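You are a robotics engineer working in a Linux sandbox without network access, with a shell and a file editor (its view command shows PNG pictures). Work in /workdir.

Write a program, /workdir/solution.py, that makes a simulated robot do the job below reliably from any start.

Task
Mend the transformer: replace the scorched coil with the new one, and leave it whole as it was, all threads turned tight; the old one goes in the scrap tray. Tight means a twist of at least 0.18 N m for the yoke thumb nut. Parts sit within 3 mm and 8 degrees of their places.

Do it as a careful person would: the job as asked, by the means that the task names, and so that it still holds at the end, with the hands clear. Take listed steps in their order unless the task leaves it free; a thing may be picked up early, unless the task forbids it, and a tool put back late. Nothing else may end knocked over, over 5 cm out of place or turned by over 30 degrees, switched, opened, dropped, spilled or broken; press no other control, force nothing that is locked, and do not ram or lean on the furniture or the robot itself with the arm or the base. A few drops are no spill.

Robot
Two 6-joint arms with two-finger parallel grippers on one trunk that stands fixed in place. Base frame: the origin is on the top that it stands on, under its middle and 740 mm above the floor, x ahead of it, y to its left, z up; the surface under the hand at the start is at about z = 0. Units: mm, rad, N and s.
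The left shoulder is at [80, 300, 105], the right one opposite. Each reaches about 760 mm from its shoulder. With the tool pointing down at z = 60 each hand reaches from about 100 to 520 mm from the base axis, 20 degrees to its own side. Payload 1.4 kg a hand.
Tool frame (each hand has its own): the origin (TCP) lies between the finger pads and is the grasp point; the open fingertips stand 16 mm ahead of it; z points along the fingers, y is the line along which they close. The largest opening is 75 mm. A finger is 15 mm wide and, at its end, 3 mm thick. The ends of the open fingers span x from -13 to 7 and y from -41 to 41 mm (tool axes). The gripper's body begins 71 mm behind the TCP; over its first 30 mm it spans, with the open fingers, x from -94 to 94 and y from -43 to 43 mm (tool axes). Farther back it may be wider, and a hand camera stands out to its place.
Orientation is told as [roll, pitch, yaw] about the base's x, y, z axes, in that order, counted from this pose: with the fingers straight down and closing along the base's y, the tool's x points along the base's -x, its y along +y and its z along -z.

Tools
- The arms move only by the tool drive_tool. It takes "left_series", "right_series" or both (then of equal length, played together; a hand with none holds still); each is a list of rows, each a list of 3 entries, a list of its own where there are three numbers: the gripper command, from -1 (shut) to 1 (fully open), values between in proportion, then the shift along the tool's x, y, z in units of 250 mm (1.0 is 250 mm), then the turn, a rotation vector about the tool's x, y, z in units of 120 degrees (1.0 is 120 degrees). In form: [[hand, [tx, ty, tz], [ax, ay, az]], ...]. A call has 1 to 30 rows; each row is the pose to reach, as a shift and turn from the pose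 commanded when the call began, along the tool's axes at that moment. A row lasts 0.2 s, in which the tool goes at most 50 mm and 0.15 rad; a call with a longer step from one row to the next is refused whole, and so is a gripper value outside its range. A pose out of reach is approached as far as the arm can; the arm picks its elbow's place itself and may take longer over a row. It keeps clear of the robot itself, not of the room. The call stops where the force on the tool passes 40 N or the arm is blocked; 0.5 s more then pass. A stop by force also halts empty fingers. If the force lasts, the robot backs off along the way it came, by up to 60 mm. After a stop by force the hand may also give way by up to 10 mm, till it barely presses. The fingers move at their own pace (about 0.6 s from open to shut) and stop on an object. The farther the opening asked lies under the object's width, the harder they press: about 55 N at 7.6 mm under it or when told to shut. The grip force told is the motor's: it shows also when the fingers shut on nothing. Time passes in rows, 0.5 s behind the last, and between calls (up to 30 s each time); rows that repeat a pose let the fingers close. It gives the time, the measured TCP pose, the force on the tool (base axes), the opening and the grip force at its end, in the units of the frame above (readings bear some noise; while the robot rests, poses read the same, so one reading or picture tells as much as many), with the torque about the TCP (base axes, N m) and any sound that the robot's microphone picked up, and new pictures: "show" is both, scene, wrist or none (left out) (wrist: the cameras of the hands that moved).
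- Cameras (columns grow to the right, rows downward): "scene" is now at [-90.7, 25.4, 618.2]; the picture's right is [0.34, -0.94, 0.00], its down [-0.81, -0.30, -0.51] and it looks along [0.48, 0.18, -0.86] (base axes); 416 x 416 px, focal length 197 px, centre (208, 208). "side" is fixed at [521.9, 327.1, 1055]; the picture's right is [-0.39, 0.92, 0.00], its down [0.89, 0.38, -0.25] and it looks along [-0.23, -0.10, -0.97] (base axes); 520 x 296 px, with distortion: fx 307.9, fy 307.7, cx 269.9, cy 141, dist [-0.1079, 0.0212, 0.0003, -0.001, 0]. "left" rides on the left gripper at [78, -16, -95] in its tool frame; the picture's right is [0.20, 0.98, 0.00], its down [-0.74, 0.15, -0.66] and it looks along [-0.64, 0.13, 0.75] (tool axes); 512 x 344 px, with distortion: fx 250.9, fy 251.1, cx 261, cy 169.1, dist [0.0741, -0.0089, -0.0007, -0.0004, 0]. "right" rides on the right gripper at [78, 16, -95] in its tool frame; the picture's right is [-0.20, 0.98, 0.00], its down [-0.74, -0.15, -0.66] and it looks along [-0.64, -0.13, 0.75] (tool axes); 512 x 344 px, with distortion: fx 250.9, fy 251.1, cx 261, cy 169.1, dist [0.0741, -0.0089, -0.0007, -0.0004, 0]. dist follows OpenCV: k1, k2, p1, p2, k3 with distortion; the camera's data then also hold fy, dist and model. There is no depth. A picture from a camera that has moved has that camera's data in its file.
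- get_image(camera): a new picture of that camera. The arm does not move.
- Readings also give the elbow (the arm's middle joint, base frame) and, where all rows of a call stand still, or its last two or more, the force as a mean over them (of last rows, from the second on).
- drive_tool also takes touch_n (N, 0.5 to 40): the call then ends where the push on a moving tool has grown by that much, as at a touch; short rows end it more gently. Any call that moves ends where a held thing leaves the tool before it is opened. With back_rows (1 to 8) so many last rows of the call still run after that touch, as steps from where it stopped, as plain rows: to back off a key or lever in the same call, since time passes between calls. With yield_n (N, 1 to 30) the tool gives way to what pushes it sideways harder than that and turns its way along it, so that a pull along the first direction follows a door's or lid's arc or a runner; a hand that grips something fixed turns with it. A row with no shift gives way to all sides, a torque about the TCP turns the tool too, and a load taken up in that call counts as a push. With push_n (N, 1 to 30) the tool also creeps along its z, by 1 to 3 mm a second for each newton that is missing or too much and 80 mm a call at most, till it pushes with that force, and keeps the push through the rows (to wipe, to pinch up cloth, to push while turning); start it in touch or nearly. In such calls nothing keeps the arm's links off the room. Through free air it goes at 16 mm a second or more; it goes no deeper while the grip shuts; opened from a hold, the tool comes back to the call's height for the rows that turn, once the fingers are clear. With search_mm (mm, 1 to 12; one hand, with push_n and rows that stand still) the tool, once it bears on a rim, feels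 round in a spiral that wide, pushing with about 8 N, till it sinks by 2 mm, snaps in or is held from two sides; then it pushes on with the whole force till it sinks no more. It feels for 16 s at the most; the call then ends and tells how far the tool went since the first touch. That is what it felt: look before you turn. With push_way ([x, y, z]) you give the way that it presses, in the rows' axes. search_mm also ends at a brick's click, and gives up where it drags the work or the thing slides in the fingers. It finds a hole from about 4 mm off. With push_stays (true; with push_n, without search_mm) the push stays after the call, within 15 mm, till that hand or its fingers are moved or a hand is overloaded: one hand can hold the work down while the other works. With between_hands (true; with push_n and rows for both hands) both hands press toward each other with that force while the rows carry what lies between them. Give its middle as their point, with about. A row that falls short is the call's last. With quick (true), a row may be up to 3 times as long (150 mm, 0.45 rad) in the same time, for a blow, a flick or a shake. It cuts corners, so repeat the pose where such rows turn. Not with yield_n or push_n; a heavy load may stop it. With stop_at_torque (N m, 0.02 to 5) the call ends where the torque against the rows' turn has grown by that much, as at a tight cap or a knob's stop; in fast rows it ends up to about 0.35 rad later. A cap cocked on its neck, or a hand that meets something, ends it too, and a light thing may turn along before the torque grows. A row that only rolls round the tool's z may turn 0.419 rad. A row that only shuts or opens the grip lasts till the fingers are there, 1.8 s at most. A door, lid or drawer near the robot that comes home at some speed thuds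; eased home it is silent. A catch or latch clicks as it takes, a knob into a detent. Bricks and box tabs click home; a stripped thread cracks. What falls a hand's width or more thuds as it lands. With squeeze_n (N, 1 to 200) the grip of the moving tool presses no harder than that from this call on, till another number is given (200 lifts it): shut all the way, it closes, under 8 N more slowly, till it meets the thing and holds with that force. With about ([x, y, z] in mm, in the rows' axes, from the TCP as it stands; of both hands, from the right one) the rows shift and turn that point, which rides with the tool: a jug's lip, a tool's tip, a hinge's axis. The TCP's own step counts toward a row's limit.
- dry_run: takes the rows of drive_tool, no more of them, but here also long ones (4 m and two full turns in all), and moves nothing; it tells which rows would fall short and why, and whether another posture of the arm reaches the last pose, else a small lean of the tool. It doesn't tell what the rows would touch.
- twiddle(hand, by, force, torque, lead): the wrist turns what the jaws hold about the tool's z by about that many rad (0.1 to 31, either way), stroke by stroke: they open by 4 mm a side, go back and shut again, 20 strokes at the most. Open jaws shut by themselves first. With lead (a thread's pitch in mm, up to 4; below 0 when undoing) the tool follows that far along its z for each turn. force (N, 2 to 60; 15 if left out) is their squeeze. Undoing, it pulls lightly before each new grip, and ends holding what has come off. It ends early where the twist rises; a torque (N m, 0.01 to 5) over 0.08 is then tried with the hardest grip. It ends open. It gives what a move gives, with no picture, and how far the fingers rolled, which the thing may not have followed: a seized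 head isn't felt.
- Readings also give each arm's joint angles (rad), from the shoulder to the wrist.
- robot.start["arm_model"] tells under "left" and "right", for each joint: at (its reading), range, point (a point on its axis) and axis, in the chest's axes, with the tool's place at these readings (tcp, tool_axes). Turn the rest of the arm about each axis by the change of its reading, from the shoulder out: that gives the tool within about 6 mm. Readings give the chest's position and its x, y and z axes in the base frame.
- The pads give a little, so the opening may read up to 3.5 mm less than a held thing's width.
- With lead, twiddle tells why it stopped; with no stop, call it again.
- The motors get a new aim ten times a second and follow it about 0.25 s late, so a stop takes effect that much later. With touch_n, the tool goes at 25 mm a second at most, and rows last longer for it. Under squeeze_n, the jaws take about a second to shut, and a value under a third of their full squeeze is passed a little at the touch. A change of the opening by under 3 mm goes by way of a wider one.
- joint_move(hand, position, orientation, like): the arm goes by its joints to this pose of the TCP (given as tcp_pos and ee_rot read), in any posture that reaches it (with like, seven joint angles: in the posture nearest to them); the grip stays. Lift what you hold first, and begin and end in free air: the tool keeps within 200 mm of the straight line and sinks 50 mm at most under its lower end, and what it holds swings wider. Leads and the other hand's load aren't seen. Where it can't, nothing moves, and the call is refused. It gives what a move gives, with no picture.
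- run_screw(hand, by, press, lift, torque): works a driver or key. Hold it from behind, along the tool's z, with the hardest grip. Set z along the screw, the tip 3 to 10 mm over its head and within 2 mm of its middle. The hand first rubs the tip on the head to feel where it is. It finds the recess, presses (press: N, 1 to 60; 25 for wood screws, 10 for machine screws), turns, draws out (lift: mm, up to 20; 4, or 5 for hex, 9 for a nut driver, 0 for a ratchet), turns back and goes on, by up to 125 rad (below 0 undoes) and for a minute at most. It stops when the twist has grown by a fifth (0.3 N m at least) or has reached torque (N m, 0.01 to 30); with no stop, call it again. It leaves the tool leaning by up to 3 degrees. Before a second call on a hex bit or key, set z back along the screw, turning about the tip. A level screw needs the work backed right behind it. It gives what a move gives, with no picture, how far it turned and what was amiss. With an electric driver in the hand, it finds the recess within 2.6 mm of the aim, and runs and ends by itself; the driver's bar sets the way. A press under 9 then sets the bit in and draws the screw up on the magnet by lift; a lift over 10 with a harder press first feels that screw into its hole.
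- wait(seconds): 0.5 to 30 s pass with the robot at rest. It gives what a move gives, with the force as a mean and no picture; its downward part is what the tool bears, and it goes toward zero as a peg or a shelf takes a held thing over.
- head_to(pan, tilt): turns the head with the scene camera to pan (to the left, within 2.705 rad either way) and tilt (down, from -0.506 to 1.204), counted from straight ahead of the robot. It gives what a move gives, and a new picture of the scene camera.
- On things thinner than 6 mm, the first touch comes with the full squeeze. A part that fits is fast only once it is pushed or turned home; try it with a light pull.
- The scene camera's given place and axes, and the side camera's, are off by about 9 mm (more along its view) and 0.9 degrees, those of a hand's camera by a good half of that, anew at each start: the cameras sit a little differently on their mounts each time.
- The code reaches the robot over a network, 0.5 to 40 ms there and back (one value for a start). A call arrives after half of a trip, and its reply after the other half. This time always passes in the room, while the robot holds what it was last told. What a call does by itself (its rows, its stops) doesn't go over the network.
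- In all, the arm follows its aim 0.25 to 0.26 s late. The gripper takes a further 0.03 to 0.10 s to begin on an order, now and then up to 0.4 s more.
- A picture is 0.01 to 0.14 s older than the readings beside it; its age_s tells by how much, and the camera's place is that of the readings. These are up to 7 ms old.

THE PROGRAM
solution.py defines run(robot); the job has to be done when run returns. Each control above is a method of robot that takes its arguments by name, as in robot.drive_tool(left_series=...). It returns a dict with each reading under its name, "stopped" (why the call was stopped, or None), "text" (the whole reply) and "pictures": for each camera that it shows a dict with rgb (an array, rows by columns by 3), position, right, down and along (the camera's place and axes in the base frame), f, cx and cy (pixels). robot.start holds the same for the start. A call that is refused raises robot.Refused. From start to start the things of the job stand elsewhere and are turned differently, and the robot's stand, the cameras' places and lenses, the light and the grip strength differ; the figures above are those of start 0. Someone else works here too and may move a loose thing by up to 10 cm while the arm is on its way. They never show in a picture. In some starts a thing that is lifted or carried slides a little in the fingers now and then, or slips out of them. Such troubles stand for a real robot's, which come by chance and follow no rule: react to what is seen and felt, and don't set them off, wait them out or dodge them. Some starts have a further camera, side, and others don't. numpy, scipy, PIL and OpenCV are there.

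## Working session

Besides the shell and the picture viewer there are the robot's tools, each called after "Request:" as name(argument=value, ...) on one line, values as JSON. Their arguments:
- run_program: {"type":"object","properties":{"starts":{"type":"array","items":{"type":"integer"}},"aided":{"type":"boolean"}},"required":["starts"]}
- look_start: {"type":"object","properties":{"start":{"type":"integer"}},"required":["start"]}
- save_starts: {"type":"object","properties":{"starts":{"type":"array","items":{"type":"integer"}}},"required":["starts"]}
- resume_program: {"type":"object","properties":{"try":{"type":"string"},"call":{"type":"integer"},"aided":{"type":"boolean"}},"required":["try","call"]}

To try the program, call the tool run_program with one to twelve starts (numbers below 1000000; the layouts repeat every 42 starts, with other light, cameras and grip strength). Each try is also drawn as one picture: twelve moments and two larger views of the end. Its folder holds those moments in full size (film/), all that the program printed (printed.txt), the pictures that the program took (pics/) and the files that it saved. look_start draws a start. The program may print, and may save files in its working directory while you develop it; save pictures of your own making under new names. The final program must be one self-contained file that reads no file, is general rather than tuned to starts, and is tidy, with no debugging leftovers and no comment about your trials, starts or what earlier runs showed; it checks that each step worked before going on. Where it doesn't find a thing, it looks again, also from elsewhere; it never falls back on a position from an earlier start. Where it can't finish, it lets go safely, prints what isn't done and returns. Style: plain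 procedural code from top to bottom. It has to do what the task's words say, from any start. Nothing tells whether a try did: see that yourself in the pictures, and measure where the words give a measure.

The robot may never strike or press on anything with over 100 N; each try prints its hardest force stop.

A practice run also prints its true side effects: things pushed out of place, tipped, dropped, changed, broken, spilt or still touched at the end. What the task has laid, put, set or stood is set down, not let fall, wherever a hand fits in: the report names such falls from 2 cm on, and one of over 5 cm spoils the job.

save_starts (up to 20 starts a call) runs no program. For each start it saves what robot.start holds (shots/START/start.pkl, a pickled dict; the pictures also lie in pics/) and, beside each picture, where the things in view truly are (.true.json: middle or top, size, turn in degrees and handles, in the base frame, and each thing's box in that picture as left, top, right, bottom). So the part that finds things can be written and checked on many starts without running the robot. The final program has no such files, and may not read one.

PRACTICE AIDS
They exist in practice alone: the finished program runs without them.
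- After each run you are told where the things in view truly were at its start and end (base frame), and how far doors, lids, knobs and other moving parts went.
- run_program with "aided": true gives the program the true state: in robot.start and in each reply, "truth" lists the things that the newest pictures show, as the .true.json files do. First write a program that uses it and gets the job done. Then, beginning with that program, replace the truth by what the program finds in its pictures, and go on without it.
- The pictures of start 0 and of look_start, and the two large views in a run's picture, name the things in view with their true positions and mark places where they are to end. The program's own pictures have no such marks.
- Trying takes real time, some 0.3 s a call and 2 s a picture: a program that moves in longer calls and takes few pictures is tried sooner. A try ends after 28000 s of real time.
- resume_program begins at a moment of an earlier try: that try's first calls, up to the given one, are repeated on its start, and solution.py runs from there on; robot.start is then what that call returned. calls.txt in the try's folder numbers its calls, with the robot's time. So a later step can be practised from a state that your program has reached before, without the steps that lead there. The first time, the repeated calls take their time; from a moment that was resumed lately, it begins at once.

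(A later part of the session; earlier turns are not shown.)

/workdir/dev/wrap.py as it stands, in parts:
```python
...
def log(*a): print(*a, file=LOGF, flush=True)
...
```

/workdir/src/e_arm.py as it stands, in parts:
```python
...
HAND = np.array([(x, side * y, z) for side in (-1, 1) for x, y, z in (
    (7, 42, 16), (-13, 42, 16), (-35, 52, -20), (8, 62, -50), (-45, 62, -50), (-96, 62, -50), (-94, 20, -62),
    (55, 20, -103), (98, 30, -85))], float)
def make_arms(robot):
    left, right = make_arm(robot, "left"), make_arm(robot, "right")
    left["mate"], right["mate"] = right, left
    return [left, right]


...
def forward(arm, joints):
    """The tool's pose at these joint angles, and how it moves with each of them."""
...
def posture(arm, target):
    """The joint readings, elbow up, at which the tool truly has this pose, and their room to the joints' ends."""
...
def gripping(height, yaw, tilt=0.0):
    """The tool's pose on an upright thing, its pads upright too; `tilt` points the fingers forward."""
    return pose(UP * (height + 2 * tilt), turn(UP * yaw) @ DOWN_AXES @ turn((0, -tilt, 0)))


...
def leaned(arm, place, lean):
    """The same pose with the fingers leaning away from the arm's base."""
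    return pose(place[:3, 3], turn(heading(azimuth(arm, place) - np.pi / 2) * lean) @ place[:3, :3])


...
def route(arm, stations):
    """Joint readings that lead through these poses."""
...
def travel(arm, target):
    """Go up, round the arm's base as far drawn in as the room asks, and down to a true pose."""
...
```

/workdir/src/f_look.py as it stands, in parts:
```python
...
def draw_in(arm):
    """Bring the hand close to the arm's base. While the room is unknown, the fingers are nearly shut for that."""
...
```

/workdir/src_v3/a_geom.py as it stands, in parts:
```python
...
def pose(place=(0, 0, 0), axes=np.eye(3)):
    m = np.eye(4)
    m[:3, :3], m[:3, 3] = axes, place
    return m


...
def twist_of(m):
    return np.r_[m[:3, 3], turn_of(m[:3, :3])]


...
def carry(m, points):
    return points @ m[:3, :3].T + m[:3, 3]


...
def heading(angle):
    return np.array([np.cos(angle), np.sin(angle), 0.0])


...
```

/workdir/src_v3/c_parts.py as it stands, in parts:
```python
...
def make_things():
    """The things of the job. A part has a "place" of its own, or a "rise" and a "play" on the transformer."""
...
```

```bash
cd /workdir && cat dev/wrap.py dev/x10.py dev/x13.py mk.sh dg.sh dev/ed.py dev/clean.py dev/tg.py
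```

```text
# ---- dev only
import pickle, time, traceback
np.set_printoptions(precision=2, suppress=True, linewidth=220)
LOGF = open('log.txt', 'w'); LOG = []; NCALL = [0]; LAST = [None]; START = [None]
def log(*a): print(*a, file=LOGF, flush=True)
class Spy:
    def __init__(s, robot): s.r = robot; s.start = robot.start; s.Refused = robot.Refused; LAST[0] = START[0] = robot.start
    def __getattr__(s, name):
        def call(**kw):
            try: r = getattr(s.r, name)(**kw)
            except s.Refused as e:
                log('REFUSED', name, e); raise
            NCALL[0] += 1; LAST[0] = r
            h = kw.get('hand') or kw.get('camera') or ('left' if 'left_series' in kw else 'right')
            if h not in ('left', 'right'): h = 'left'
            opts = {k: v for k, v in kw.items() if not k.endswith('series')}
            n = len(kw.get(h + '_series', []))
            extra = [l for l in r['text'].split('\n') if l and not l.startswith(('left_', 'right_', 'chest', 'head', 'clock', 'left joints', 'right joints', 'stops so'))]
            if name != 'get_image':
                log('#%d' % NCALL[0], name, h, n, opts, 't', r.get('clock'), 'p', r.get(h + '_tcp_pos'), r.get(h + '_ee_rot'), 'F', r.get(h + '_contact_force'), 'T', r.get(h + '_torque'), 'gap', r.get(h + '_finger_gap'), r.get(h + '_grasp_force'), extra)
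            else: log('#%d' % NCALL[0], 'image', kw['camera'], 't', r.get('clock'))
            LOG.append(dict(n=NCALL[0], name=name, kw=kw, r=r))
            return r
        return call
def truth(name, r=None):
    return [t for t in (r or LAST[0]).get('truth', []) if t['name'] == name and 'centre' in t]
def true_flat(name, r=None, k=0):
    t = truth(name, r)[k]
    return flat(*t['centre'][:2], t['foot_top_z'][0], np.radians(t['yaw']))
def show(m): return '(%.1f %.1f %.1f | yaw %.1f lean %.1f)' % (*m[:3, 3], np.degrees(yaw_of(m)), np.degrees(lean_of(m)))
def six(v): return '[%.1f %.1f %.1f | %.1f %.1f %.1f]' % (*v[:3], *np.degrees(v[3:]))
def overlay(view, items, name, k=2):
    im = cv2.resize((255 * (view['rgb'][:, :, ::-1] / 255.) ** 0.7).astype(np.uint8), None, fx=k, fy=k, interpolation=cv2.INTER_CUBIC)
    back = inv(view['camera'])
    for (body, place), col in zip(items, [(0, 255, 255), (255, 0, 255), (255, 255, 0), (0, 255, 0)]):
        others = view.get('fingers', []) + [(b, back @ p) for b, p in items if b is not body]
        uv = (project(view, carry(back @ place, outline(view, body, back @ place, others)[0])) + .5) * k - .5
        for u in uv: cv2.circle(im, (int(round(u[0] * 4)), int(round(u[1] * 4))), 3, col, -1, cv2.LINE_AA, 2)
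    cv2.imwrite('o_%03d_%s.jpg' % (NCALL[0], name), im)
def draw_map(arm, things, marks=()):
    im = np.hstack([cv2.resize(np.uint8(255 - 255 * arm['crowding'][k][::-1, ::-1]), None, fx=3, fy=3, interpolation=cv2.INTER_NEAREST) for k in (0, 3, 7)])
    cv2.imwrite('map_%s_%03d.png' % (arm['name'], NCALL[0]), im)
def strip(o):
    if isinstance(o, dict): return {k: (None if k in ('robot', 'solids') else strip(v)) for k, v in o.items()}
    if isinstance(o, (list, tuple)): return type(o)(strip(v) for v in o)
    return o
def checkpoint(*objs):
    pickle.dump(strip(objs), open('cp_%d.pkl' % NCALL[0], 'wb')); log('CHECKPOINT', NCALL[0])
def restore(robot, run, n):
    objs = pickle.load(open('/workdir/runs/%s/cp_%d.pkl' % (run, n), 'rb')); NCALL[0] = n
    def put(o):
        if isinstance(o, dict):
            if 'robot' in o: o['robot'] = robot
            for k, v in o.items():
                if k != 'robot': put(v)
        if isinstance(o, (list, tuple)):
            for v in o: put(v)
    put(objs); return objs
job = run
def run(robot):
    try: main(Spy(robot))
    except Exception: log(traceback.format_exc()); print(traceback.format_exc()[-900:])
    pickle.dump(LOG, open('log.pkl', 'wb'))
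def save(things, arms, k):
    keep = [(a.pop('robot'), [v.pop('paint') for v in a['views']]) for a in arms]
    sol = {n: t.pop('solids') for n, t in things.items() if 'solids' in t}
    for a in arms:
        for v in a['views']: v['rgb'] = v['rgb'].astype(np.uint8)
    pickle.dump((things, arms, k), open('cp_%d.pkl' % NCALL[0], 'wb')); log('CHECKPOINT', NCALL[0], 'next step', k)
    for a, (r, ps) in zip(arms, keep):
        a['robot'] = r
        for v, p in zip(a['views'], ps): v['paint'] = p; v['rgb'] = v['rgb'].astype(np.float32)
    for n in sol: things[n]['solids'] = sol[n]
def resume(robot, run, n):
    things, arms, k = pickle.load(open('/workdir/runs/%s/cp_%d.pkl' % (run, n), 'rb')); NCALL[0] = n
    fresh = make_things()
    for name, t in things.items(): t.update({key: v for key, v in fresh[name].items() if key not in ('place', 'rise', 'missing', 'fallen', 'play', 'tight') or key not in t})
    for a in arms:
        a['robot'] = robot
        for v in a['views']:
            w = make_view(dict(rgb=v['rgb'], position=(0, 0, 0), right=(1, 0, 0), down=(0, 1, 0), along=(0, 0, 1), f=1, cx=0, cy=0)); v['paint'], v['rgb'] = w['paint'], w['rgb']
    return things, arms, k
def main(robot):
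    job(robot)
def go(things, arms, first):
    for k, (_, step, *what) in list(enumerate(STEPS))[first:]:
        try: persist(things, arms, step, *what)
        except Setback as e:
            log('GAVE UP', e); print('gave up at', what); break
        save(things, arms, k + 1)
    clear_away(things, arms)
# drop drill: lets go of the load at chosen moments
DR = np.random.default_rng(int(time.time()) % 100000)
LEFT = {'first nut': 2, 'second nut': 2, 'yoke': 2, 'old coil': 1, 'new coil': 2}
follow0 = follow
def follow(arm, postures, rest=1, free=True):
    load = arm['load']
    if load and LEFT[load['thing']['name']] > 0 and not load['rescued'] and underside(arm, arm['pose']) > 15 and DR.random() < (0.75 if len(postures) > 8 and free else 0.08):
        LEFT[load['thing']['name']] -= 1
        k = int(DR.integers(1, len(postures) + 1))
        if k > 3: follow0(arm, postures[:k - 3], 0, False)
        drive(arm, rows_through(arm, postures[max(k - 3, 0):k + 1]), load['thing']['width'] + 6)
        log('DROP', load['thing']['name'], 'from', show(arm['pose'] @ load['in_hand']))
        drive(arm, [arm['aim']] * 2)
        drive(arm, [arm['aim']], 0)
        log('NOT DROPPED'); return
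    return follow0(arm, postures, rest, free)
examine0 = examine
def examine(things, arm, part, views):
    r = examine0(things, arm, part, views)
    tn = {'yoke': 'core yoke', 'old coil': 'scorched coil', 'new coil': 'new coil'}.get(part['name'], 'yoke thumb nut')
    log('EXAMINED', r, part['name'], carry(part['place'], UP * part['middle']), show(part['place']), 'TRUE', [(t['centre'], t['yaw'], t['tilt']) for t in truth(tn)])
    return r
def main(robot):
    things, arms = make_things(), make_arms(robot)
    for k, (_, step, *what) in enumerate(STEPS[:7] + [('', bring, 'first nut', 'transformer')]):
        if k == 6: LEFT.update({'yoke': 2, 'first nut': 2})
        try: persist(things, arms, step, *what)
        except Setback as e:
            log('GAVE UP', e); print('gave up at', what); break
        save(things, arms, k + 1)
#!/bin/bash
cd /workdir; cat src/[a-h]_*.py dev/wrap.py "$@" > solution.py; python3 -c "import ast;ast.parse(open('solution.py').read())"
#!/bin/bash
# digest of a run
grep -v "^#\|   spot\|  rise\|  twist\|   likely\|   fit\|  watch\|  load\|     on thing\|CHECKPOINT\|^fingers \|^strokes\|  on seat" /workdir/runs/$1/log.txt | cut -c1-220
def sub(f, old, new, count=1):
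    p='/workdir/src/'+f; s=open(p).read()
    assert s.count(old)>=1, (f, old[:60])
    assert count!=1 or s.count(old)==1, (f, 'multiple', old[:60])
    open(p,'w').write(s.replace(old,new))
def swap(f, start, end, new):
    p='/workdir/src/'+f; s=open(p).read(); a=s.index(start); b=s.index(end,a+1) if end else len(s)
    open(p,'w').write(s[:a]+new+s[b:])
import glob, re, ast
src = "".join(open(f).read() for f in sorted(glob.glob('/workdir/src/[a-h]_*.py')))
out = []
for line in src.split('\n'):
    s = line.strip()
    if s.startswith(('log(', 'overlay(', 'save(', 'shown = [(body, place)]', 'shown.append(', 'if place is not None: overlay', 'if place is not None: [overlay')) or s.endswith('# dev'):
        continue
    out.append(line)
text = '\n'.join(out)
ast.parse(text)
assert not re.search(r'(?<![\w.])(log|overlay|save|show|six)\(', text), re.findall(r'.*(?<![\w.])(?:log|overlay|save|show|six)\(.*', text)
open('/workdir/solution.py', 'w').write(text)
print(len(out), 'lines;', [i + 1 for i, l in enumerate(out) if len(l) > 120])
exec(open('/workdir/dev/off.py').read())
_L={}
def load(run,cp):
    if run not in _L: _L[run]={l['n']:l for l in pickle.load(open(f'/workdir/runs/{run}/log.pkl','rb'))}
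    old,arms,k=pickle.load(open(f'/workdir/runs/{run}/cp_{cp}.pkl','rb')); things=make_things()
    for n,t in things.items(): t.update({key:old[n][key] for key in ('place','rise','missing','fallen','play','tight','home') if key in old[n]})
    for a,b in (arms,arms[::-1]):
        a['mate']=b; a.setdefault('tried',[])
        for v in a['views']:
            w=make_view(dict(rgb=v['rgb'],position=(0,0,0),right=(1,0,0),down=(0,1,0),along=(0,0,1),f=1,cx=0,cy=0)); v['paint'],v['rgb']=w['paint'],w['rgb']
    return things,arms,_L[run]
def view_at(L,arm,n):
    r=L[n]['r']; take_reading(arm,r); v=make_view(r['pictures'][arm['name']]); v.update(joints=arm['joints'],gap=arm['gap']); return place_camera(arm,v)
def looks_before(L,n,k=3): return [m for m in sorted(L) if m<=n and L[m]['kw'].get('show')=='wrist'][-k:]
TN={'yoke':'core yoke','old coil':'scorched coil','new coil':'new coil'}
def cases(run):
    """all examinations of a run: (call of last look, part)"""
    out=[]; n=0
    for line in open(f'/workdir/runs/{run}/log.txt'):
        if line.startswith('#'): n=int(line.split()[0][1:])
        if line.startswith('unravel'):
            w=line.split(); out.append((n,w[1],w[2] if w[2]=='yoke' else w[2]+' '+w[3]))
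    return out
def test(run,cp,n,name,k=3,**state):
    things,arms,L=load(run,cp); ns=looks_before(L,n,k); arm=[a for a in arms if a['name']+'_series' in L[ns[-1]]['kw']][0]
    for key,v in state.items(): things[key.replace('_',' ')].update(v)
    views=[view_at(L,arm,m) for m in ns]; part=things[name]; part.update(rise=None,missing=True,fallen=True)
    if 'tumbled' in globals(): tumbled(part)
    t=time.time(); sure,place=unravel(things,arm,views,part)
    tr=[(t['centre'],t['yaw'],t['tilt']) for t in L[ns[0]]['r'].get('truth',[]) if t['name']==TN.get(name,'yoke thumb nut') and 'centre' in t and t['centre'][2]<105]
    print(run,n,name,'=>',round(sure,2),place is not None and (carry(place,UP*part['middle']).round(),show(place)),'TRUE',tr,'%.0fs'%(time.time()-t),flush=True)
    return [draw(v,[(looks(part,place),place)]) for v in views] if place is not None else []
```

```bash
cd /workdir && ls runs | tail -30; grep -h "^#" runs/03[0-2]_*/log.txt | grep -o "\[['\"].*" | sed -E 's/[-0-9.]+/N/g' | sort | uniq -c | sort -rn | head -40
```

```text
019_start0
019_start3
020_start3
020_start7
021_start7
022_start7
023_start7
024_start7
025_start0
025_start11
025_start14
025_start41
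026_start13
026_start17
026_start20
026_start22
026_start3
026_start9
027_start12
028_start12
029_start8
030_start8
031_start0
031_start14
031_start17
031_start22
032_start45
032_start51
032_start62
032_start64
     21 ['hardest press of base, trunk or arm so far: N N']
     15 ['left hand out of reach, approached as far as the arm can: row N (row N: joint N at its end (N is at the shoulder); short by N mm and N rad)']
     14 ['the right forearm leant on something, up to N N', 'hardest press of base, trunk or arm so far: N N']
      6 ['stopped in row N (left hand): the torque grew by the amount asked; the commanded pose is now the measured one']
      5 ["left hand out of reach, approached as far as the arm can: row N (row N: the arm would meet the robot's body; short by N mm and N rad)"]
      4 ['stopped in row N (left hand): the held thing left the tool; the commanded pose is now the measured one']
      2 ['the right forearm leant on something, up to N N']
      2 ['the right forearm leant on something, up to N N', 'hardest press of base, trunk or arm so far: N N', 'stopped in row N (right hand): the arm was blocked (forearm on something outside); the commanded pose is now the measured one']
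      2 ['stopped in row N (right hand): the torque grew by the amount asked; the commanded pose is now the measured one']
      2 ['heard: thud']
```

```bash
cd /workdir && grep -h "out of reach\|would meet\|leant" runs/0[23]*_*/log.txt | cut -c1-520 | head -50
```

```text
#289 drive_tool left 30 {'show': 'none'} t 600.3 p [121.7, 398.1, 48.8] [-0.416, -0.69, -0.255] F [1.9, 1.1, -1.2] T [0.02, -0.04, 0.09] gap 35.7 0.1 ["left hand out of reach, approached as far as the arm can: row 7 (row 7: the arm would meet the robot's body; short by 8.0 mm and 0.035 rad)"]
#304 drive_tool left 4 {'show': 'none'} t 637.7 p [353.8, 330.1, 252.6] [0.023, -0.354, -0.404] F [-2.8, -0.4, -2.2] T [-0.03, -0.01, 0.06] gap 47.6 0.1 ['left hand out of reach, approached as far as the arm can: row 1 (row 1: joint 4 at its end (1 is at the shoulder); short by 27.0 mm and 0.122 rad)']
#216 drive_tool right 5 {'show': 'none'} t 468.6 p [210.8, 141.2, 70.9] [-0.003, -0.021, 3.046] F [1.6, 5.1, -0.8] T [-0.04, 0.04, 0.0] gap 49.7 52.9 ['right hand out of reach, approached as far as the arm can: row 4 (row 4: the arm would meet the other arm; short by 13.0 mm and 0.0 rad)']
#217 drive_tool right 7 {'show': 'none'} t 469.5 p [211.1, 139.6, 70.0] [0.0, -0.024, 3.044] F [0.0, -1.0, -3.4] T [0.01, 0.02, -0.04] gap 49.7 52.9 ['right hand out of reach, approached as far as the arm can: row 2 (row 2: the arm would meet the other arm; short by 5.0 mm and 0.0 rad)']
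#218 drive_tool right 1 {'show': 'none'} t 470.2 p [208.9, 138.7, 93.2] [0.0, -0.037, 3.04] F [-0.5, -3.8, -3.0] T [0.03, -0.04, 0.06] gap 49.7 52.9 ['right hand out of reach, approached as far as the arm can: row 1 (row 1: joint 4 at its end (1 is at the shoulder); short by 8.0 mm and 0.017 rad)']
#220 drive_tool right 5 {'show': 'none'} t 471.9 p [207.9, 136.9, 101.0] [-0.007, -0.037, 3.04] F [0.5, 0.8, -1.2] T [0.04, -0.02, 0.01] gap 67.6 0.1 ['right hand out of reach, approached as far as the arm can: row 1 (row 1: joint 4 at its end (1 is at the shoulder); short by 26.0 mm and 0.017 rad)']
#265 drive_tool right 30 {'show': 'none'} t 703.2 p [174.5, -195.5, 193.5] [0.002, -0.848, 0.754] F [-0.8, 1.9, -2.0] T [0.03, -0.02, 0.0] gap 75.0 0.0 ["right hand out of reach, approached as far as the arm can: row 18 (row 18: the arm would meet the robot's body; short by 5.0 mm and 0.122 rad)", 'the right forearm leant on something, up to 11 N', 'stopped in row 18 (right hand): the arm was blocked (forearm on something outside); the commanded pose is now the measured one']
#314 drive_tool right 30 {'show': 'none'} t 860.5 p [160.8, -204.6, 168.1] [-0.082, -0.782, 0.88] F [0.3, 0.0, 0.9] T [0.09, 0.0, 0.02] gap 75.0 0.1 ["right hand out of reach, approached as far as the arm can: row 19 (row 19: the arm would meet the robot's body; short by 6.0 mm and 0.14 rad)", 'the right forearm leant on something, up to 7 N']
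#532 drive_tool right 30 {'show': 'none'} t 1568.3 p [165.7, -200.0, 174.4] [-0.037, -0.847, 0.804] F [1.2, -1.6, 1.9] T [0.02, -0.05, 0.06] gap 75.0 0.1 ["right hand out of reach, approached as far as the arm can: row 17 (row 17: the arm would meet the robot's body; short by 9.0 mm and 0.0 rad)"]
#533 drive_tool right 16 {'show': 'none'} t 1569.1 p [165.9, -198.9, 173.9] [-0.04, -0.843, 0.822] F [-0.9, 0.8, -0.4] T [0.02, 0.01, 0.03] gap 75.0 0.0 ['the right forearm leant on something, up to 29 N', 'stopped in row 2 (right hand): the arm was blocked (forearm on something outside); the commanded pose is now the measured one']
#96 drive_tool left 17 {'show': 'none'} t 258.2 p [186.6, 220.1, 60.0] [-0.059, -0.019, -0.487] F [-0.3, 0.6, 0.9] T [-0.01, 0.05, 0.01] gap 74.6 0.0 ["left hand out of reach, approached as far as the arm can: row 15 (row 15: the arm would meet the robot's body; short by 11.0 mm and 0.0 rad)"]
#333 drive_tool left 17 {'show': 'none'} t 779.1 p [207.2, 349.3, 55.2] [0.019, -0.003, 0.264] F [0.3, 0.2, 2.5] T [0.01, 0.05, 0.02] gap 74.8 0.2 ["left hand out of reach, approached as far as the arm can: row 15 (row 15: the arm would meet the robot's body; short by 4.0 mm and 0.0 rad)"]
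#343 drive_tool left 17 {'show': 'none'} t 812.3 p [207.2, 353.0, 53.4] [0.016, -0.002, 0.272] F [0.8, -0.3, 1.5] T [0.02, 0.01, -0.01] gap 74.8 0.1 ["left hand out of reach, approached as far as the arm can: row 15 (row 15: the arm would meet the robot's body; short by 4.0 mm and 0.0 rad)"]
#353 drive_tool left 17 {'show': 'none'} t 844.8 p [207.1, 352.0, 54.7] [0.02, -0.004, 0.265] F [0.4, 0.2, 1.8] T [0.04, 0.05, 0.03] gap 74.8 0.2 ["left hand out of reach, approached as far as the arm can: row 15 (row 15: the arm would meet the robot's body; short by 8.0 mm and 0.0 rad)"]
#146 drive_tool left 16 {'show': 'none'} t 337.0 p [96.9, 409.2, 174.6] [0.595, -0.447, 0.38] F [-0.4, 0.4, 0.5] T [0.0, -0.04, -0.05] gap 75.0 0.2 ["left hand out of reach, approached as far as the arm can: row 12 (row 12: the arm would meet the robot's body; short by 18.0 mm and 0.105 rad)"]
#159 drive_tool left 16 {'show': 'none'} t 374.1 p [117.5, 398.3, 166.8] [0.502, -0.431, 0.323] F [0.9, 0.1, 1.3] T [-0.02, -0.03, -0.08] gap 75.0 0.1 ["left hand out of reach, approached as far as the arm can: row 12 (row 12: the arm would meet the robot's body; short by 18.0 mm and 0.105 rad)"]
#164 drive_tool left 13 {'show': 'none'} t 381.1 p [243.5, 173.6, 207.0] [-0.263, -0.155, -0.552] F [-2.2, 0.3, -3.3] T [0.03, -0.05, 0.03] gap 75.0 0.0 ['left hand out of reach, approached as far as the arm can: row 2 (row 2: joint 4 at its end (1 is at the shoulder); short by 28.0 mm and 0.122 rad)']
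#166 drive_tool left 24 {'show': 'none'} t 382.9 p [242.9, 171.0, 208.9] [-0.272, -0.164, -0.56] F [0.6, 0.0, -0.5] T [0.06, 0.0, 0.05] gap 75.0 0.0 ['left hand out of reach, approached as far as the arm can: row 1 (row 1: joint 4 at its end (1 is at the shoulder); short by 25.0 mm and 0.105 rad)']
#168 drive_tool left 27 {'show': 'none'} t 384.8 p [239.9, 167.1, 209.6] [-0.274, -0.18, -0.629] F [1.1, -0.5, -0.3] T [-0.01, 0.02, 0.02] gap 75.0 0.0 ['left hand out of reach, approached as far as the arm can: row 1 (row 1: joint 4 at its end (1 is at the shoulder); short by 5.0 mm and 0.07 rad)']
#172 drive_tool left 16 {'show': 'none'} t 403.0 p [316.4, 114.4, 243.1] [-0.007, 0.442, 1.704] F [1.9, 0.3, 1.4] T [-0.02, -0.05, -0.01] gap 75.0 0.1 ['left hand out of reach, approached as far as the arm can: row 11 (row 11: joint 6 at its end (1 is at the shoulder); short by 27.0 mm and 0.122 rad)']
#174 drive_tool left 30 {'show': 'none'} t 404.7 p [317.4, 115.8, 243.4] [-0.005, 0.443, 1.71] F [-0.3, -0.8, 0.8] T [0.05, -0.04, 0.04] gap 75.0 0.0 ['left hand out of reach, approached as far as the arm can: row 1 (row 1: joint 6 at its end (1 is at the shoulder); short by 22.0 mm and 0.122 rad)']
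#177 drive_tool left 30 {'show': 'none'} t 421.8 p [332.8, 179.3, 234.5] [-0.045, 0.6, 1.946] F [2.3, -0.2, 1.5] T [-0.07, 0.04, -0.07] gap 72.0 0.1 ['left hand out of reach, approached as far as the arm can: row 8 (row 8: joint 6 at its end (1 is at the shoulder); short by 13.0 mm and 0.14 rad)']
#179 drive_tool left 20 {'show': 'none'} t 423.7 p [338.1, 183.8, 245.2] [-0.028, 0.67, 1.979] F [-1.0, -1.5, -1.4] T [0.09, 0.06, 0.02] gap 72.0 0.1 ['left hand out of reach, approached as far as the arm can: row 1 (row 1: joint 6 at its end (1 is at the shoulder); short by 9.0 mm and 0.052 rad)']
#181 drive_tool left 25 {'show': 'none'} t 426.0 p [359.6, 207.2, 300.4] [0.014, 0.906, 2.091] F [-0.9, -2.6, -3.2] T [0.03, 0.0, -0.01] gap 72.0 0.2 ['left hand out of reach, approached as far as the arm can: row 3 (row 3: joint 6 at its end (1 is at the shoulder); short by 31.0 mm and 0.122 rad)']
#183 drive_tool left 30 {'show': 'none'} t 428.4 p [365.7, 294.4, 383.7] [0.496, 1.284, 2.703] F [-2.1, -3.4, -3.6] T [0.04, 0.0, -0.03] gap 72.0 0.0 ['left hand out of reach, approached as far as the arm can: row 4 (row 4: joint 4 at its end (1 is at the shoulder); short by 13.0 mm and 0.035 rad)']
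#186 drive_tool left 10 {'show': 'none'} t 431.2 p [366.3, 298.7, 386.2] [0.513, 1.309, 2.726] F [0.1, 0.8, 2.0] T [0.06, 0.02, 0.01] gap 0.0 40.1 ['left hand out of reach, approached as far as the arm can: row 1 (row 1: joint 4 at its end (1 is at the shoulder); short by 20.0 mm and 0.07 rad)']
#229 drive_tool left 30 {'show': 'none'} t 516.1 p [186.5, 374.1, 181.2] [-0.059, -0.162, 0.12] F [-0.3, 0.1, -1.6] T [0.01, -0.08, -0.03] gap 50.0 55.1 ['left hand out of reach, approached as far as the arm can: row 17 (row 17: joint 4 at its end (1 is at the shoulder); short by 7.0 mm and 0.07 rad)']
#232 drive_tool left 20 {'show': 'none'} t 519.2 p [184.3, 372.4, 178.8] [-0.063, -0.155, 0.12] F [1.3, 1.3, -0.8] T [0.04, -0.06, -0.03] gap 50.0 55.2 ['left hand out of reach, approached as far as the arm can: row 1 (row 1: joint 4 at its end (1 is at the shoulder); short by 27.0 mm and 0.122 rad)']
#233 drive_tool left 30 {'show': 'none'} t 520.0 p [183.6, 371.9, 179.1] [-0.061, -0.159, 0.112] F [0.8, 0.3, -1.1] T [-0.02, -0.06, 0.01] gap 50.0 54.7 ['left hand out of reach, approached as far as the arm can: row 1 (row 1: joint 4 at its end (1 is at the shoulder); short by 34.0 mm and 0.122 rad)']
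#235 drive_tool left 30 {'show': 'none'} t 521.9 p [180.0, 371.8, 178.5] [-0.059, -0.164, 0.11] F [-0.1, 1.7, -1.8] T [0.03, -0.06, 0.03] gap 50.0 55.2 ['left hand out of reach, approached as far as the arm can: row 1 (row 1: joint 4 at its end (1 is at the shoulder); short by 13.0 mm and 0.052 rad)']
#239 drive_tool left 9 {'show': 'none'} t 531.6 p [183.4, 301.4, 175.8] [-0.065, -0.143, -0.079] F [0.1, 1.8, -1.0] T [-0.05, -0.03, -0.03] gap 67.8 0.0 ['left hand out of reach, approached as far as the arm can: row 1 (row 1: joint 4 at its end (1 is at the shoulder); short by 9.0 mm and 0.035 rad)']
#333 drive_tool right 17 {'show': 'none'} t 794.4 p [200.4, -299.8, 165.5] [0.002, -0.145, 0.002] F [-0.4, 1.0, 0.1] T [-0.01, 0.03, 0.03] gap 75.0 0.0 ['the right forearm leant on something, up to 19 N']
#378 drive_tool right 10 {'show': 'none'} t 912.9 p [97.6, -165.2, 164.3] [-0.048, -0.143, 1.604] F [1.3, 1.7, 1.1] T [0.03, 0.0, -0.03] gap 75.0 0.0 ['the right forearm leant on something, up to 8 N']
#384 drive_tool right 30 {'show': 'none'} t 931.1 p [137.2, -163.9, 166.8] [-0.112, -0.019, 2.382] F [0.5, 0.0, -2.0] T [0.03, -0.01, -0.05] gap 75.0 0.0 ['the right forearm leant on something, up to 70 N', 'hardest press of base, trunk or arm so far: 59 N', 'stopped in row 8 (right hand): the arm was blocked (forearm on something outside); the commanded pose is now the measured one']
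#395 drive_tool left 14 {'show': 'none'} t 957.2 p [203.3, 266.7, 164.8] [-0.084, -0.157, -0.12] F [-0.3, -0.4, -0.8] T [0.01, 0.04, 0.01] gap 74.9 0.0 ['the right forearm leant on something, up to 7 N', 'hardest press of base, trunk or arm so far: 59 N']
#397 drive_tool left 14 {'show': 'none'} t 961.6 p [200.8, 275.3, 167.8] [-0.175, -0.039, 1.065] F [1.2, -0.9, 2.1] T [-0.05, -0.02, -0.04] gap 74.9 0.1 ['the right forearm leant on something, up to 7 N', 'hardest press of base, trunk or arm so far: 59 N']
#399 drive_tool left 23 {'show': 'none'} t 967.8 p [209.0, 258.4, 168.4] [0.122, -0.161, -1.358] F [0.1, 0.7, -1.7] T [0.0, 0.03, 0.0] gap 74.9 0.0 ['the right forearm leant on something, up to 5 N', 'hardest press of base, trunk or arm so far: 59 N']
#401 drive_tool left 14 {'show': 'none'} t 978.2 p [206.1, 278.9, 163.6] [-0.049, -0.173, -0.112] F [-0.6, 0.2, -0.4] T [-0.05, 0.03, -0.01] gap 74.9 0.1 ['the right forearm leant on something, up to 7 N', 'hardest press of base, trunk or arm so far: 59 N']
#402 drive_tool left 5 {'show': 'none'} t 979.8 p [204.7, 260.8, 165.7] [-0.065, -0.182, -0.173] F [-0.3, 0.4, -1.9] T [0.0, 0.01, -0.06] gap 74.9 0.0 ['the right forearm leant on something, up to 7 N', 'hardest press of base, trunk or arm so far: 59 N']
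#403 drive_tool left 15 {'show': 'none'} t 983.4 p [192.9, 239.9, 172.1] [-0.197, 0.001, 1.084] F [0.2, -0.6, 0.8] T [0.03, -0.05, -0.01] gap 74.9 0.0 ['the right forearm leant on something, up to 6 N', 'hardest press of base, trunk or arm so far: 59 N']
#405 drive_tool left 10 {'show': 'none'} t 986.8 p [195.3, 237.7, 166.9] [-0.159, -0.111, 0.341] F [-1.6, -0.3, -1.5] T [0.02, 0.01, 0.02] gap 74.9 0.0 ['the right forearm leant on something, up to 5 N', 'hardest press of base, trunk or arm so far: 59 N']
#407 drive_tool left 10 {'show': 'none'} t 990.1 p [198.5, 230.9, 167.6] [-0.068, -0.199, -0.403] F [-1.2, 0.9, -1.7] T [-0.04, 0.01, -0.02] gap 74.9 0.1 ['the right forearm leant on something, up to 6 N', 'hardest press of base, trunk or arm so far: 59 N']
#409 drive_tool left 9 {'show': 'none'} t 993.3 p [138.8, 153.4, 176.7] [-0.1, -0.255, -0.991] F [0.2, 0.2, -1.6] T [0.01, 0.06, 0.04] gap 74.9 0.0 ['the right forearm leant on something, up to 6 N', 'hardest press of base, trunk or arm so far: 59 N']
#411 drive_tool left 9 {'show': 'none'} t 996.5 p [78.3, 123.8, 187.9] [-0.01, -0.326, -1.707] F [0.8, -0.8, 0.8] T [-0.01, 0.07, 0.01] gap 74.9 0.1 ['the right forearm leant on something, up to 6 N', 'hardest press of base, trunk or arm so far: 59 N']
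#413 drive_tool left 17 {'show': 'none'} t 1010.8 p [191.9, 276.1, 160.9] [-0.045, -0.143, -0.148] F [1.5, -1.2, 1.9] T [-0.02, -0.01, -0.06] gap 74.9 0.0 ['the right forearm leant on something, up to 6 N', 'hardest press of base, trunk or arm so far: 59 N']
#415 drive_tool left 14 {'show': 'none'} t 1015.2 p [194.0, 280.9, 163.2] [-0.145, -0.05, 1.05] F [0.5, -1.4, 1.1] T [-0.01, -0.01, 0.0] gap 74.9 0.0 ['the right forearm leant on something, up to 6 N', 'hardest press of base, trunk or arm so far: 59 N']
#417 drive_tool left 22 {'show': 'none'} t 1021.2 p [204.7, 262.6, 166.8] [0.124, -0.147, -1.351] F [-0.1, 1.1, -1.0] T [0.01, 0.05, -0.02] gap 74.9 0.0 ['the right forearm leant on something, up to 5 N', 'hardest press of base, trunk or arm so far: 59 N']
#419 drive_tool left 14 {'show': 'none'} t 1032.7 p [203.1, 280.4, 162.3] [-0.038, -0.167, -0.111] F [-1.4, -0.3, -1.6] T [-0.01, -0.01, -0.03] gap 74.9 0.0 ['the right forearm leant on something, up to 5 N', 'hardest press of base, trunk or arm so far: 59 N']
#420 drive_tool right 5 {'show': 'none'} t 1033.8 p [136.0, -166.9, 164.6] [-0.102, -0.014, 2.381] F [0.4, 0.1, -0.6] T [0.03, 0.0, 0.02] gap 75.0 0.0 ['the right forearm leant on something, up to 33 N', 'hardest press of base, trunk or arm so far: 59 N', 'stopped in row 3 (right hand): the arm was blocked (forearm on something outside); the commanded pose is now the measured one']
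```

```bash
cd /workdir && cat > dev/x14.py <<'EOF'
def main(robot):
    things, arms = make_things(), make_arms(robot)
    arm = arms[0]
    draw_in(arm)
    travel(arm, pose(arm["base"] + heading(0) * 260) @ gripping(150, 0))
    R = np.random.default_rng(1); out = []
    for k in range(500):
        way = R.uniform(-0.5, 0.5) if k % 2 else R.uniform(-1.7, 1.5)
        t = pose(arm["base"] + heading(way) * R.uniform(70, 220)) @ gripping(R.uniform(15, 200), way + R.uniform(-2, 2), R.uniform(-0.4, 0.6) * (k % 3 == 0))
        t = leaned(arm, t, R.uniform(-0.2, 0.8) * (k % 4 < 2))
        j, room = posture(arm, t)
        if room < 0.03 or carry(t, HAND)[:, 2].min() < 0: continue
        ps = route(arm, [pose(arm["base"] + heading(way) * 260) @ gripping(150, way), t])
        aims = [forward(arm, p)[0] for p in ps]
        aims = aims[::-1][::max(1, len(aims) // 10)][::-1]
        steps = [twist_of(inv(arm["aim"]) @ aim) for aim in aims]
        rows = [[1.0, (step[:3] / 250).tolist(), (step[3:] / (2 * np.pi / 3)).tolist()] for step in steps]
        try: r = robot.r.dry_run(left_series=rows)
        except robot.Refused as e:
            log('ref', e); continue
        log(k, j, r['text'][:600].replace('\n', ' | '))
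        if len(out) == 0: log(list(r.keys()))
        out.append((t, j, aims, r['text']))
    pickle.dump(out, open('dry.pkl', 'wb'))
EOF
./mk.sh dev/x14.py
```

```text
(no output)
```

Request:
run_program(starts=[0], aided=true)

```text
start 0: the program ran to its end; ended at 10 s after 310 calls; force stops 0; side effects: none; picture: runs/033_start0/film.png
truly, at the start (base frame, mm): transformer core middle [233.0, 127.0, 57.0], turned -173.0 degrees; red transformer coil middle [271.0, 132.0, 55.0], turned -173.0 degrees; new coil middle [160.0, -68.0, 22.0], turned 10.0 degrees; core yoke middle [233.0, 127.0, 91.0], turned -173.0 degrees; yoke thumb nut middle [320.0, 138.0, 111.0], turned -173.0 degrees; yoke thumb nut middle [145.0, 116.0, 111.0], turned -173.0 degrees; scorched coil middle [194.0, 122.0, 55.0], turned -173.0 degrees; scrap tray top [512.0, 339.0, 4.0], turned -98.0 degrees; scrap tray middle [512.0, 339.0, 20.0], turned -98.0 degrees; marker pen middle [156.0, -453.0, 9.0], turned -155.0 degrees; leaflet middle [515.0, -43.0, 133.0], turned -138.0 degrees
truly, at the end (base frame, mm): transformer core middle [233.0, 127.0, 57.0], turned -173.0 degrees; red transformer coil middle [271.0, 132.0, 55.0], turned -173.0 degrees; new coil middle [160.0, -68.0, 22.0], turned 10.0 degrees; core yoke middle [233.0, 127.0, 91.0], turned -173.0 degrees; yoke thumb nut middle [320.0, 138.0, 111.0], turned -173.0 degrees; yoke thumb nut middle [145.0, 116.0, 111.0], turned -173.0 degrees; scorched coil middle [194.0, 122.0, 55.0], turned -173.0 degrees; scrap tray top [512.0, 339.0, 4.0], turned -98.0 degrees; scrap tray middle [512.0, 339.0, 20.0], turned -98.0 degrees; marker pen middle [156.0, -453.0, 9.0], turned -155.0 degrees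; leaflet middle [515.0, -43.0, 133.0], turned -138.0 degrees
```

```bash
cd /workdir && grep -v "^#" runs/033_start0/log.txt | head -30 | cut -c1-500; grep -v "^#" runs/033_start0/log.txt | sed -E 's/^[0-9]+ \[[^]]*\] //; s/[-0-9.]+/N/g' | cut -c1-200 | sort | uniq -c | sort -rn | head -20
```

```text
0 [-0.27 -0.39  2.52  0.8   1.41  1.47] every row is in reach
['stopped', 'text', 'every row is in reach', 'truth', 'pictures']
1 [ 0.26 -0.9   2.43  1.33  1.75 -1.33] every row is in reach
2 [ 0.68 -0.13  2.16  1.11  1.57 -0.15] every row is in reach
4 [-0.99 -1.01  2.57  0.86  1.84 -0.6 ] every row is in reach
6 [ 1.59 -0.47  2.26  1.4   1.33 -1.74] left hand would fall short: row 9, 10, 11, 12, 13, 14 (row 9: the arm would meet the robot's body; short by 19.0 mm and 0.244 rad; another posture of the arm reaches the last pose)
8 [ 0.89 -0.78  2.36  0.99  1.38  0.87] every row is in reach
12 [-1.28 -1.28  2.52  1.3   1.24 -2.01] left hand would fall short: row 13 (row 13: the arm would meet the robot's body; short by 8.0 mm and 0.157 rad; no clear posture reaches the last pose from here; it does with the tool turned by [-0.349, 0.384, 0.0] rad about the base axes)
13 [-0.16 -0.17  1.93  1.37  1.57 -0.85] every row is in reach
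15 [ 0.52 -0.73  2.46  1.44  1.7  -1.26] left hand would fall short: row 16, 17, 18 (row 16: the arm would meet the robot's body; short by 5.0 mm and 0.07 rad; no clear posture reaches the last pose from here)
16 [ 1.14 -0.52  2.36  1.07  1.52  0.69] every row is in reach
18 [-0.89 -0.59  2.52  1.28  1.7  -1.1 ] left hand would fall short: row 13 (row 13: the arm would meet the robot's body; short by 21.0 mm and 0.209 rad; no clear posture reaches the last pose from here; it does with the tool turned by [-0.506, 0.105, 0.07] rad about the base axes)
19 [-0.09 -0.56  2.39  1.32  1.57 -0.21] left hand would fall short: row 9 (row 9: the arm would meet the robot's body; short by 25.0 mm and 0.035 rad; no clear posture reaches the last pose from here; it does with the tool turned by [-0.524, 0.07, 0.0] rad about the base axes)
20 [-0.07 -0.29  1.96  1.3   1.59 -0.43] every row is in reach
21 [ 0.84 -0.86  2.56  1.18  1.76 -0.3 ] left hand would fall short: row 11, 12 (row 11: the arm would meet the robot's body; short by 22.0 mm and 0.087 rad; no clear posture reaches the last pose from here; it does with the tool turned by [0.175, 0.489, 0.017] rad about the base axes)
22 [-1.59 -0.22  1.87  1.49  1.57  0.86] every row is in reach
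23 [-0.18 -0.25  2.43  0.96  1.57 -0.04] left hand would fall short: row 9 (row 9: the arm would meet the robot's body; short by 20.0 mm and 0.0 rad; no clear posture reaches the last pose from here; it does with the tool turned by [-0.209, 0.157, 0.0] rad about the base axes)
24 [-0.02 -0.23  2.24  1.12  1.68  0.97] every row is in reach
26 [ 0.8  -0.49  2.46  1.17  1.57  1.06] left hand would fall short: row 10 (row 10: the arm would meet the robot's body; short by 6.0 mm and 0.052 rad; no clear posture reaches the last pose from here; it does with the tool turned by [0.506, 0.14, 0.0] rad about the base axes)
27 [ 0.02 -0.24  2.09  1.3   1.57 -0.62] every row is in reach
28 [ 1.16 -0.22  1.89  1.29  1.59 -0.46] every row is in reach
29 [ 0.12 -0.33  2.52  0.87  1.57 -0.02] left hand would fall short: row 8, 9 (row 8: the arm would meet the robot's body; short by 8.0 mm and 0.0 rad; no clear posture reaches the last pose from here; it does with the tool turned by [0.035, 0.262, 0.0] rad about the base axes)
30 [-1.36 -0.27  2.47  1.17  1.26  0.92] every row is in reach
32 [ 0.59 -0.37  2.54  0.7   1.58 -0.16] left hand would fall short: row 13 (row 13: the arm would meet the robot's body; short by 16.0 mm and 0.035 rad; no clear posture reaches the last pose from here; it does with the tool turned by [0.0, 0.262, -0.035] rad about the base axes)
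33 [-0.15 -1.26  2.47  1.31  1.07 -0.84] left hand would fall short: row 13, 14 (row 13: the arm would meet the robot's body; short by 10.0 mm and 0.07 rad; no clear posture reaches the last pose from here; it does with the tool turned by [0.105, 0.471, -0.192] rad about the base axes)
34 [-0.9  -0.23  2.02  1.35  1.57 -0.69] every row is in reach
35 [ 0.26 -0.13  1.99  1.29  1.57  0.93] every row is in reach
36 [ 1.18 -0.98  2.3   1.35  1.31 -0.09] every row is in reach
37 [ 0.17 -0.25  2.39  1.07  1.58  0.69] every row is in reach
38 [ 1.51 -0.51  2.5   1.15  1.57  0.1 ] left hand would fall short: row 19 (row 19: the arm would meet the robot's body; short by 31.0 mm and 0.017 rad; no clear posture reaches the last pose from here)
    236 every row is in reach
     27 left hand would fall short: row N (row N: the arm would meet the robot's body; short by N mm and N rad; no clear posture reaches the last pose from here; it does with the tool turned by [N, N, N] rad 
     11 left hand would fall short: row N (row N: the arm would meet the robot's body; short by N mm and N rad; no clear posture reaches the last pose from here)
      8 left hand would fall short: row N, N (row N: the arm would meet the robot's body; short by N mm and N rad; no clear posture reaches the last pose from here; it does with the tool turned by [N, N, N] r
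      6 left hand would fall short: row N, N (row N: the arm would meet the robot's body; short by N mm and N rad; no clear posture reaches the last pose from here)
      5 left hand would fall short: row N, N, N (row N: the arm would meet the robot's body; short by N mm and N rad; no clear posture reaches the last pose from here)
      4 left hand would fall short: row N, N, N, N (row N: the arm would meet the robot's body; short by N mm and N rad; no clear posture reaches the last pose from here)
      2 left hand would fall short: row N, N, N, N, N (row N: the arm would meet the robot's body; short by N mm and N rad; another posture of the arm reaches the last pose)
      2 left hand would fall short: row N, N, N (row N: the arm would meet the robot's body; short by N mm and N rad; no clear posture reaches the last pose from here; it does with the tool turned by [N, N, N
      1 left hand would fall short: row N, N, N, N, N, N (row N: the arm would meet the robot's body; short by N mm and N rad; another posture of the arm reaches the last pose)
      1 left hand would fall short: row N, N, N, N, N (row N: the arm would meet the robot's body; short by N mm and N rad; no clear posture reaches the last pose from here)
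      1 left hand would fall short: row N, N, N, N (row N: the arm would meet the robot's body; short by N mm and N rad; no clear posture reaches the last pose from here; it does with the tool turned by [N, N
      1 left hand would fall short: row N, N, N, N (row N: the arm would meet the robot's body; short by N mm and N rad; another posture of the arm reaches the last pose)
      1 left hand would fall short: row N, N (row N: the arm would meet the robot's body; short by N mm and N rad; another posture of the arm reaches the last pose)
      1 left hand would fall short: row N (row N: the arm would meet the robot's body; short by N mm and N rad; another posture of the arm reaches the last pose)
      1 ['stopped', 'text', 'every row is in reach', 'truth', 'pictures']
```

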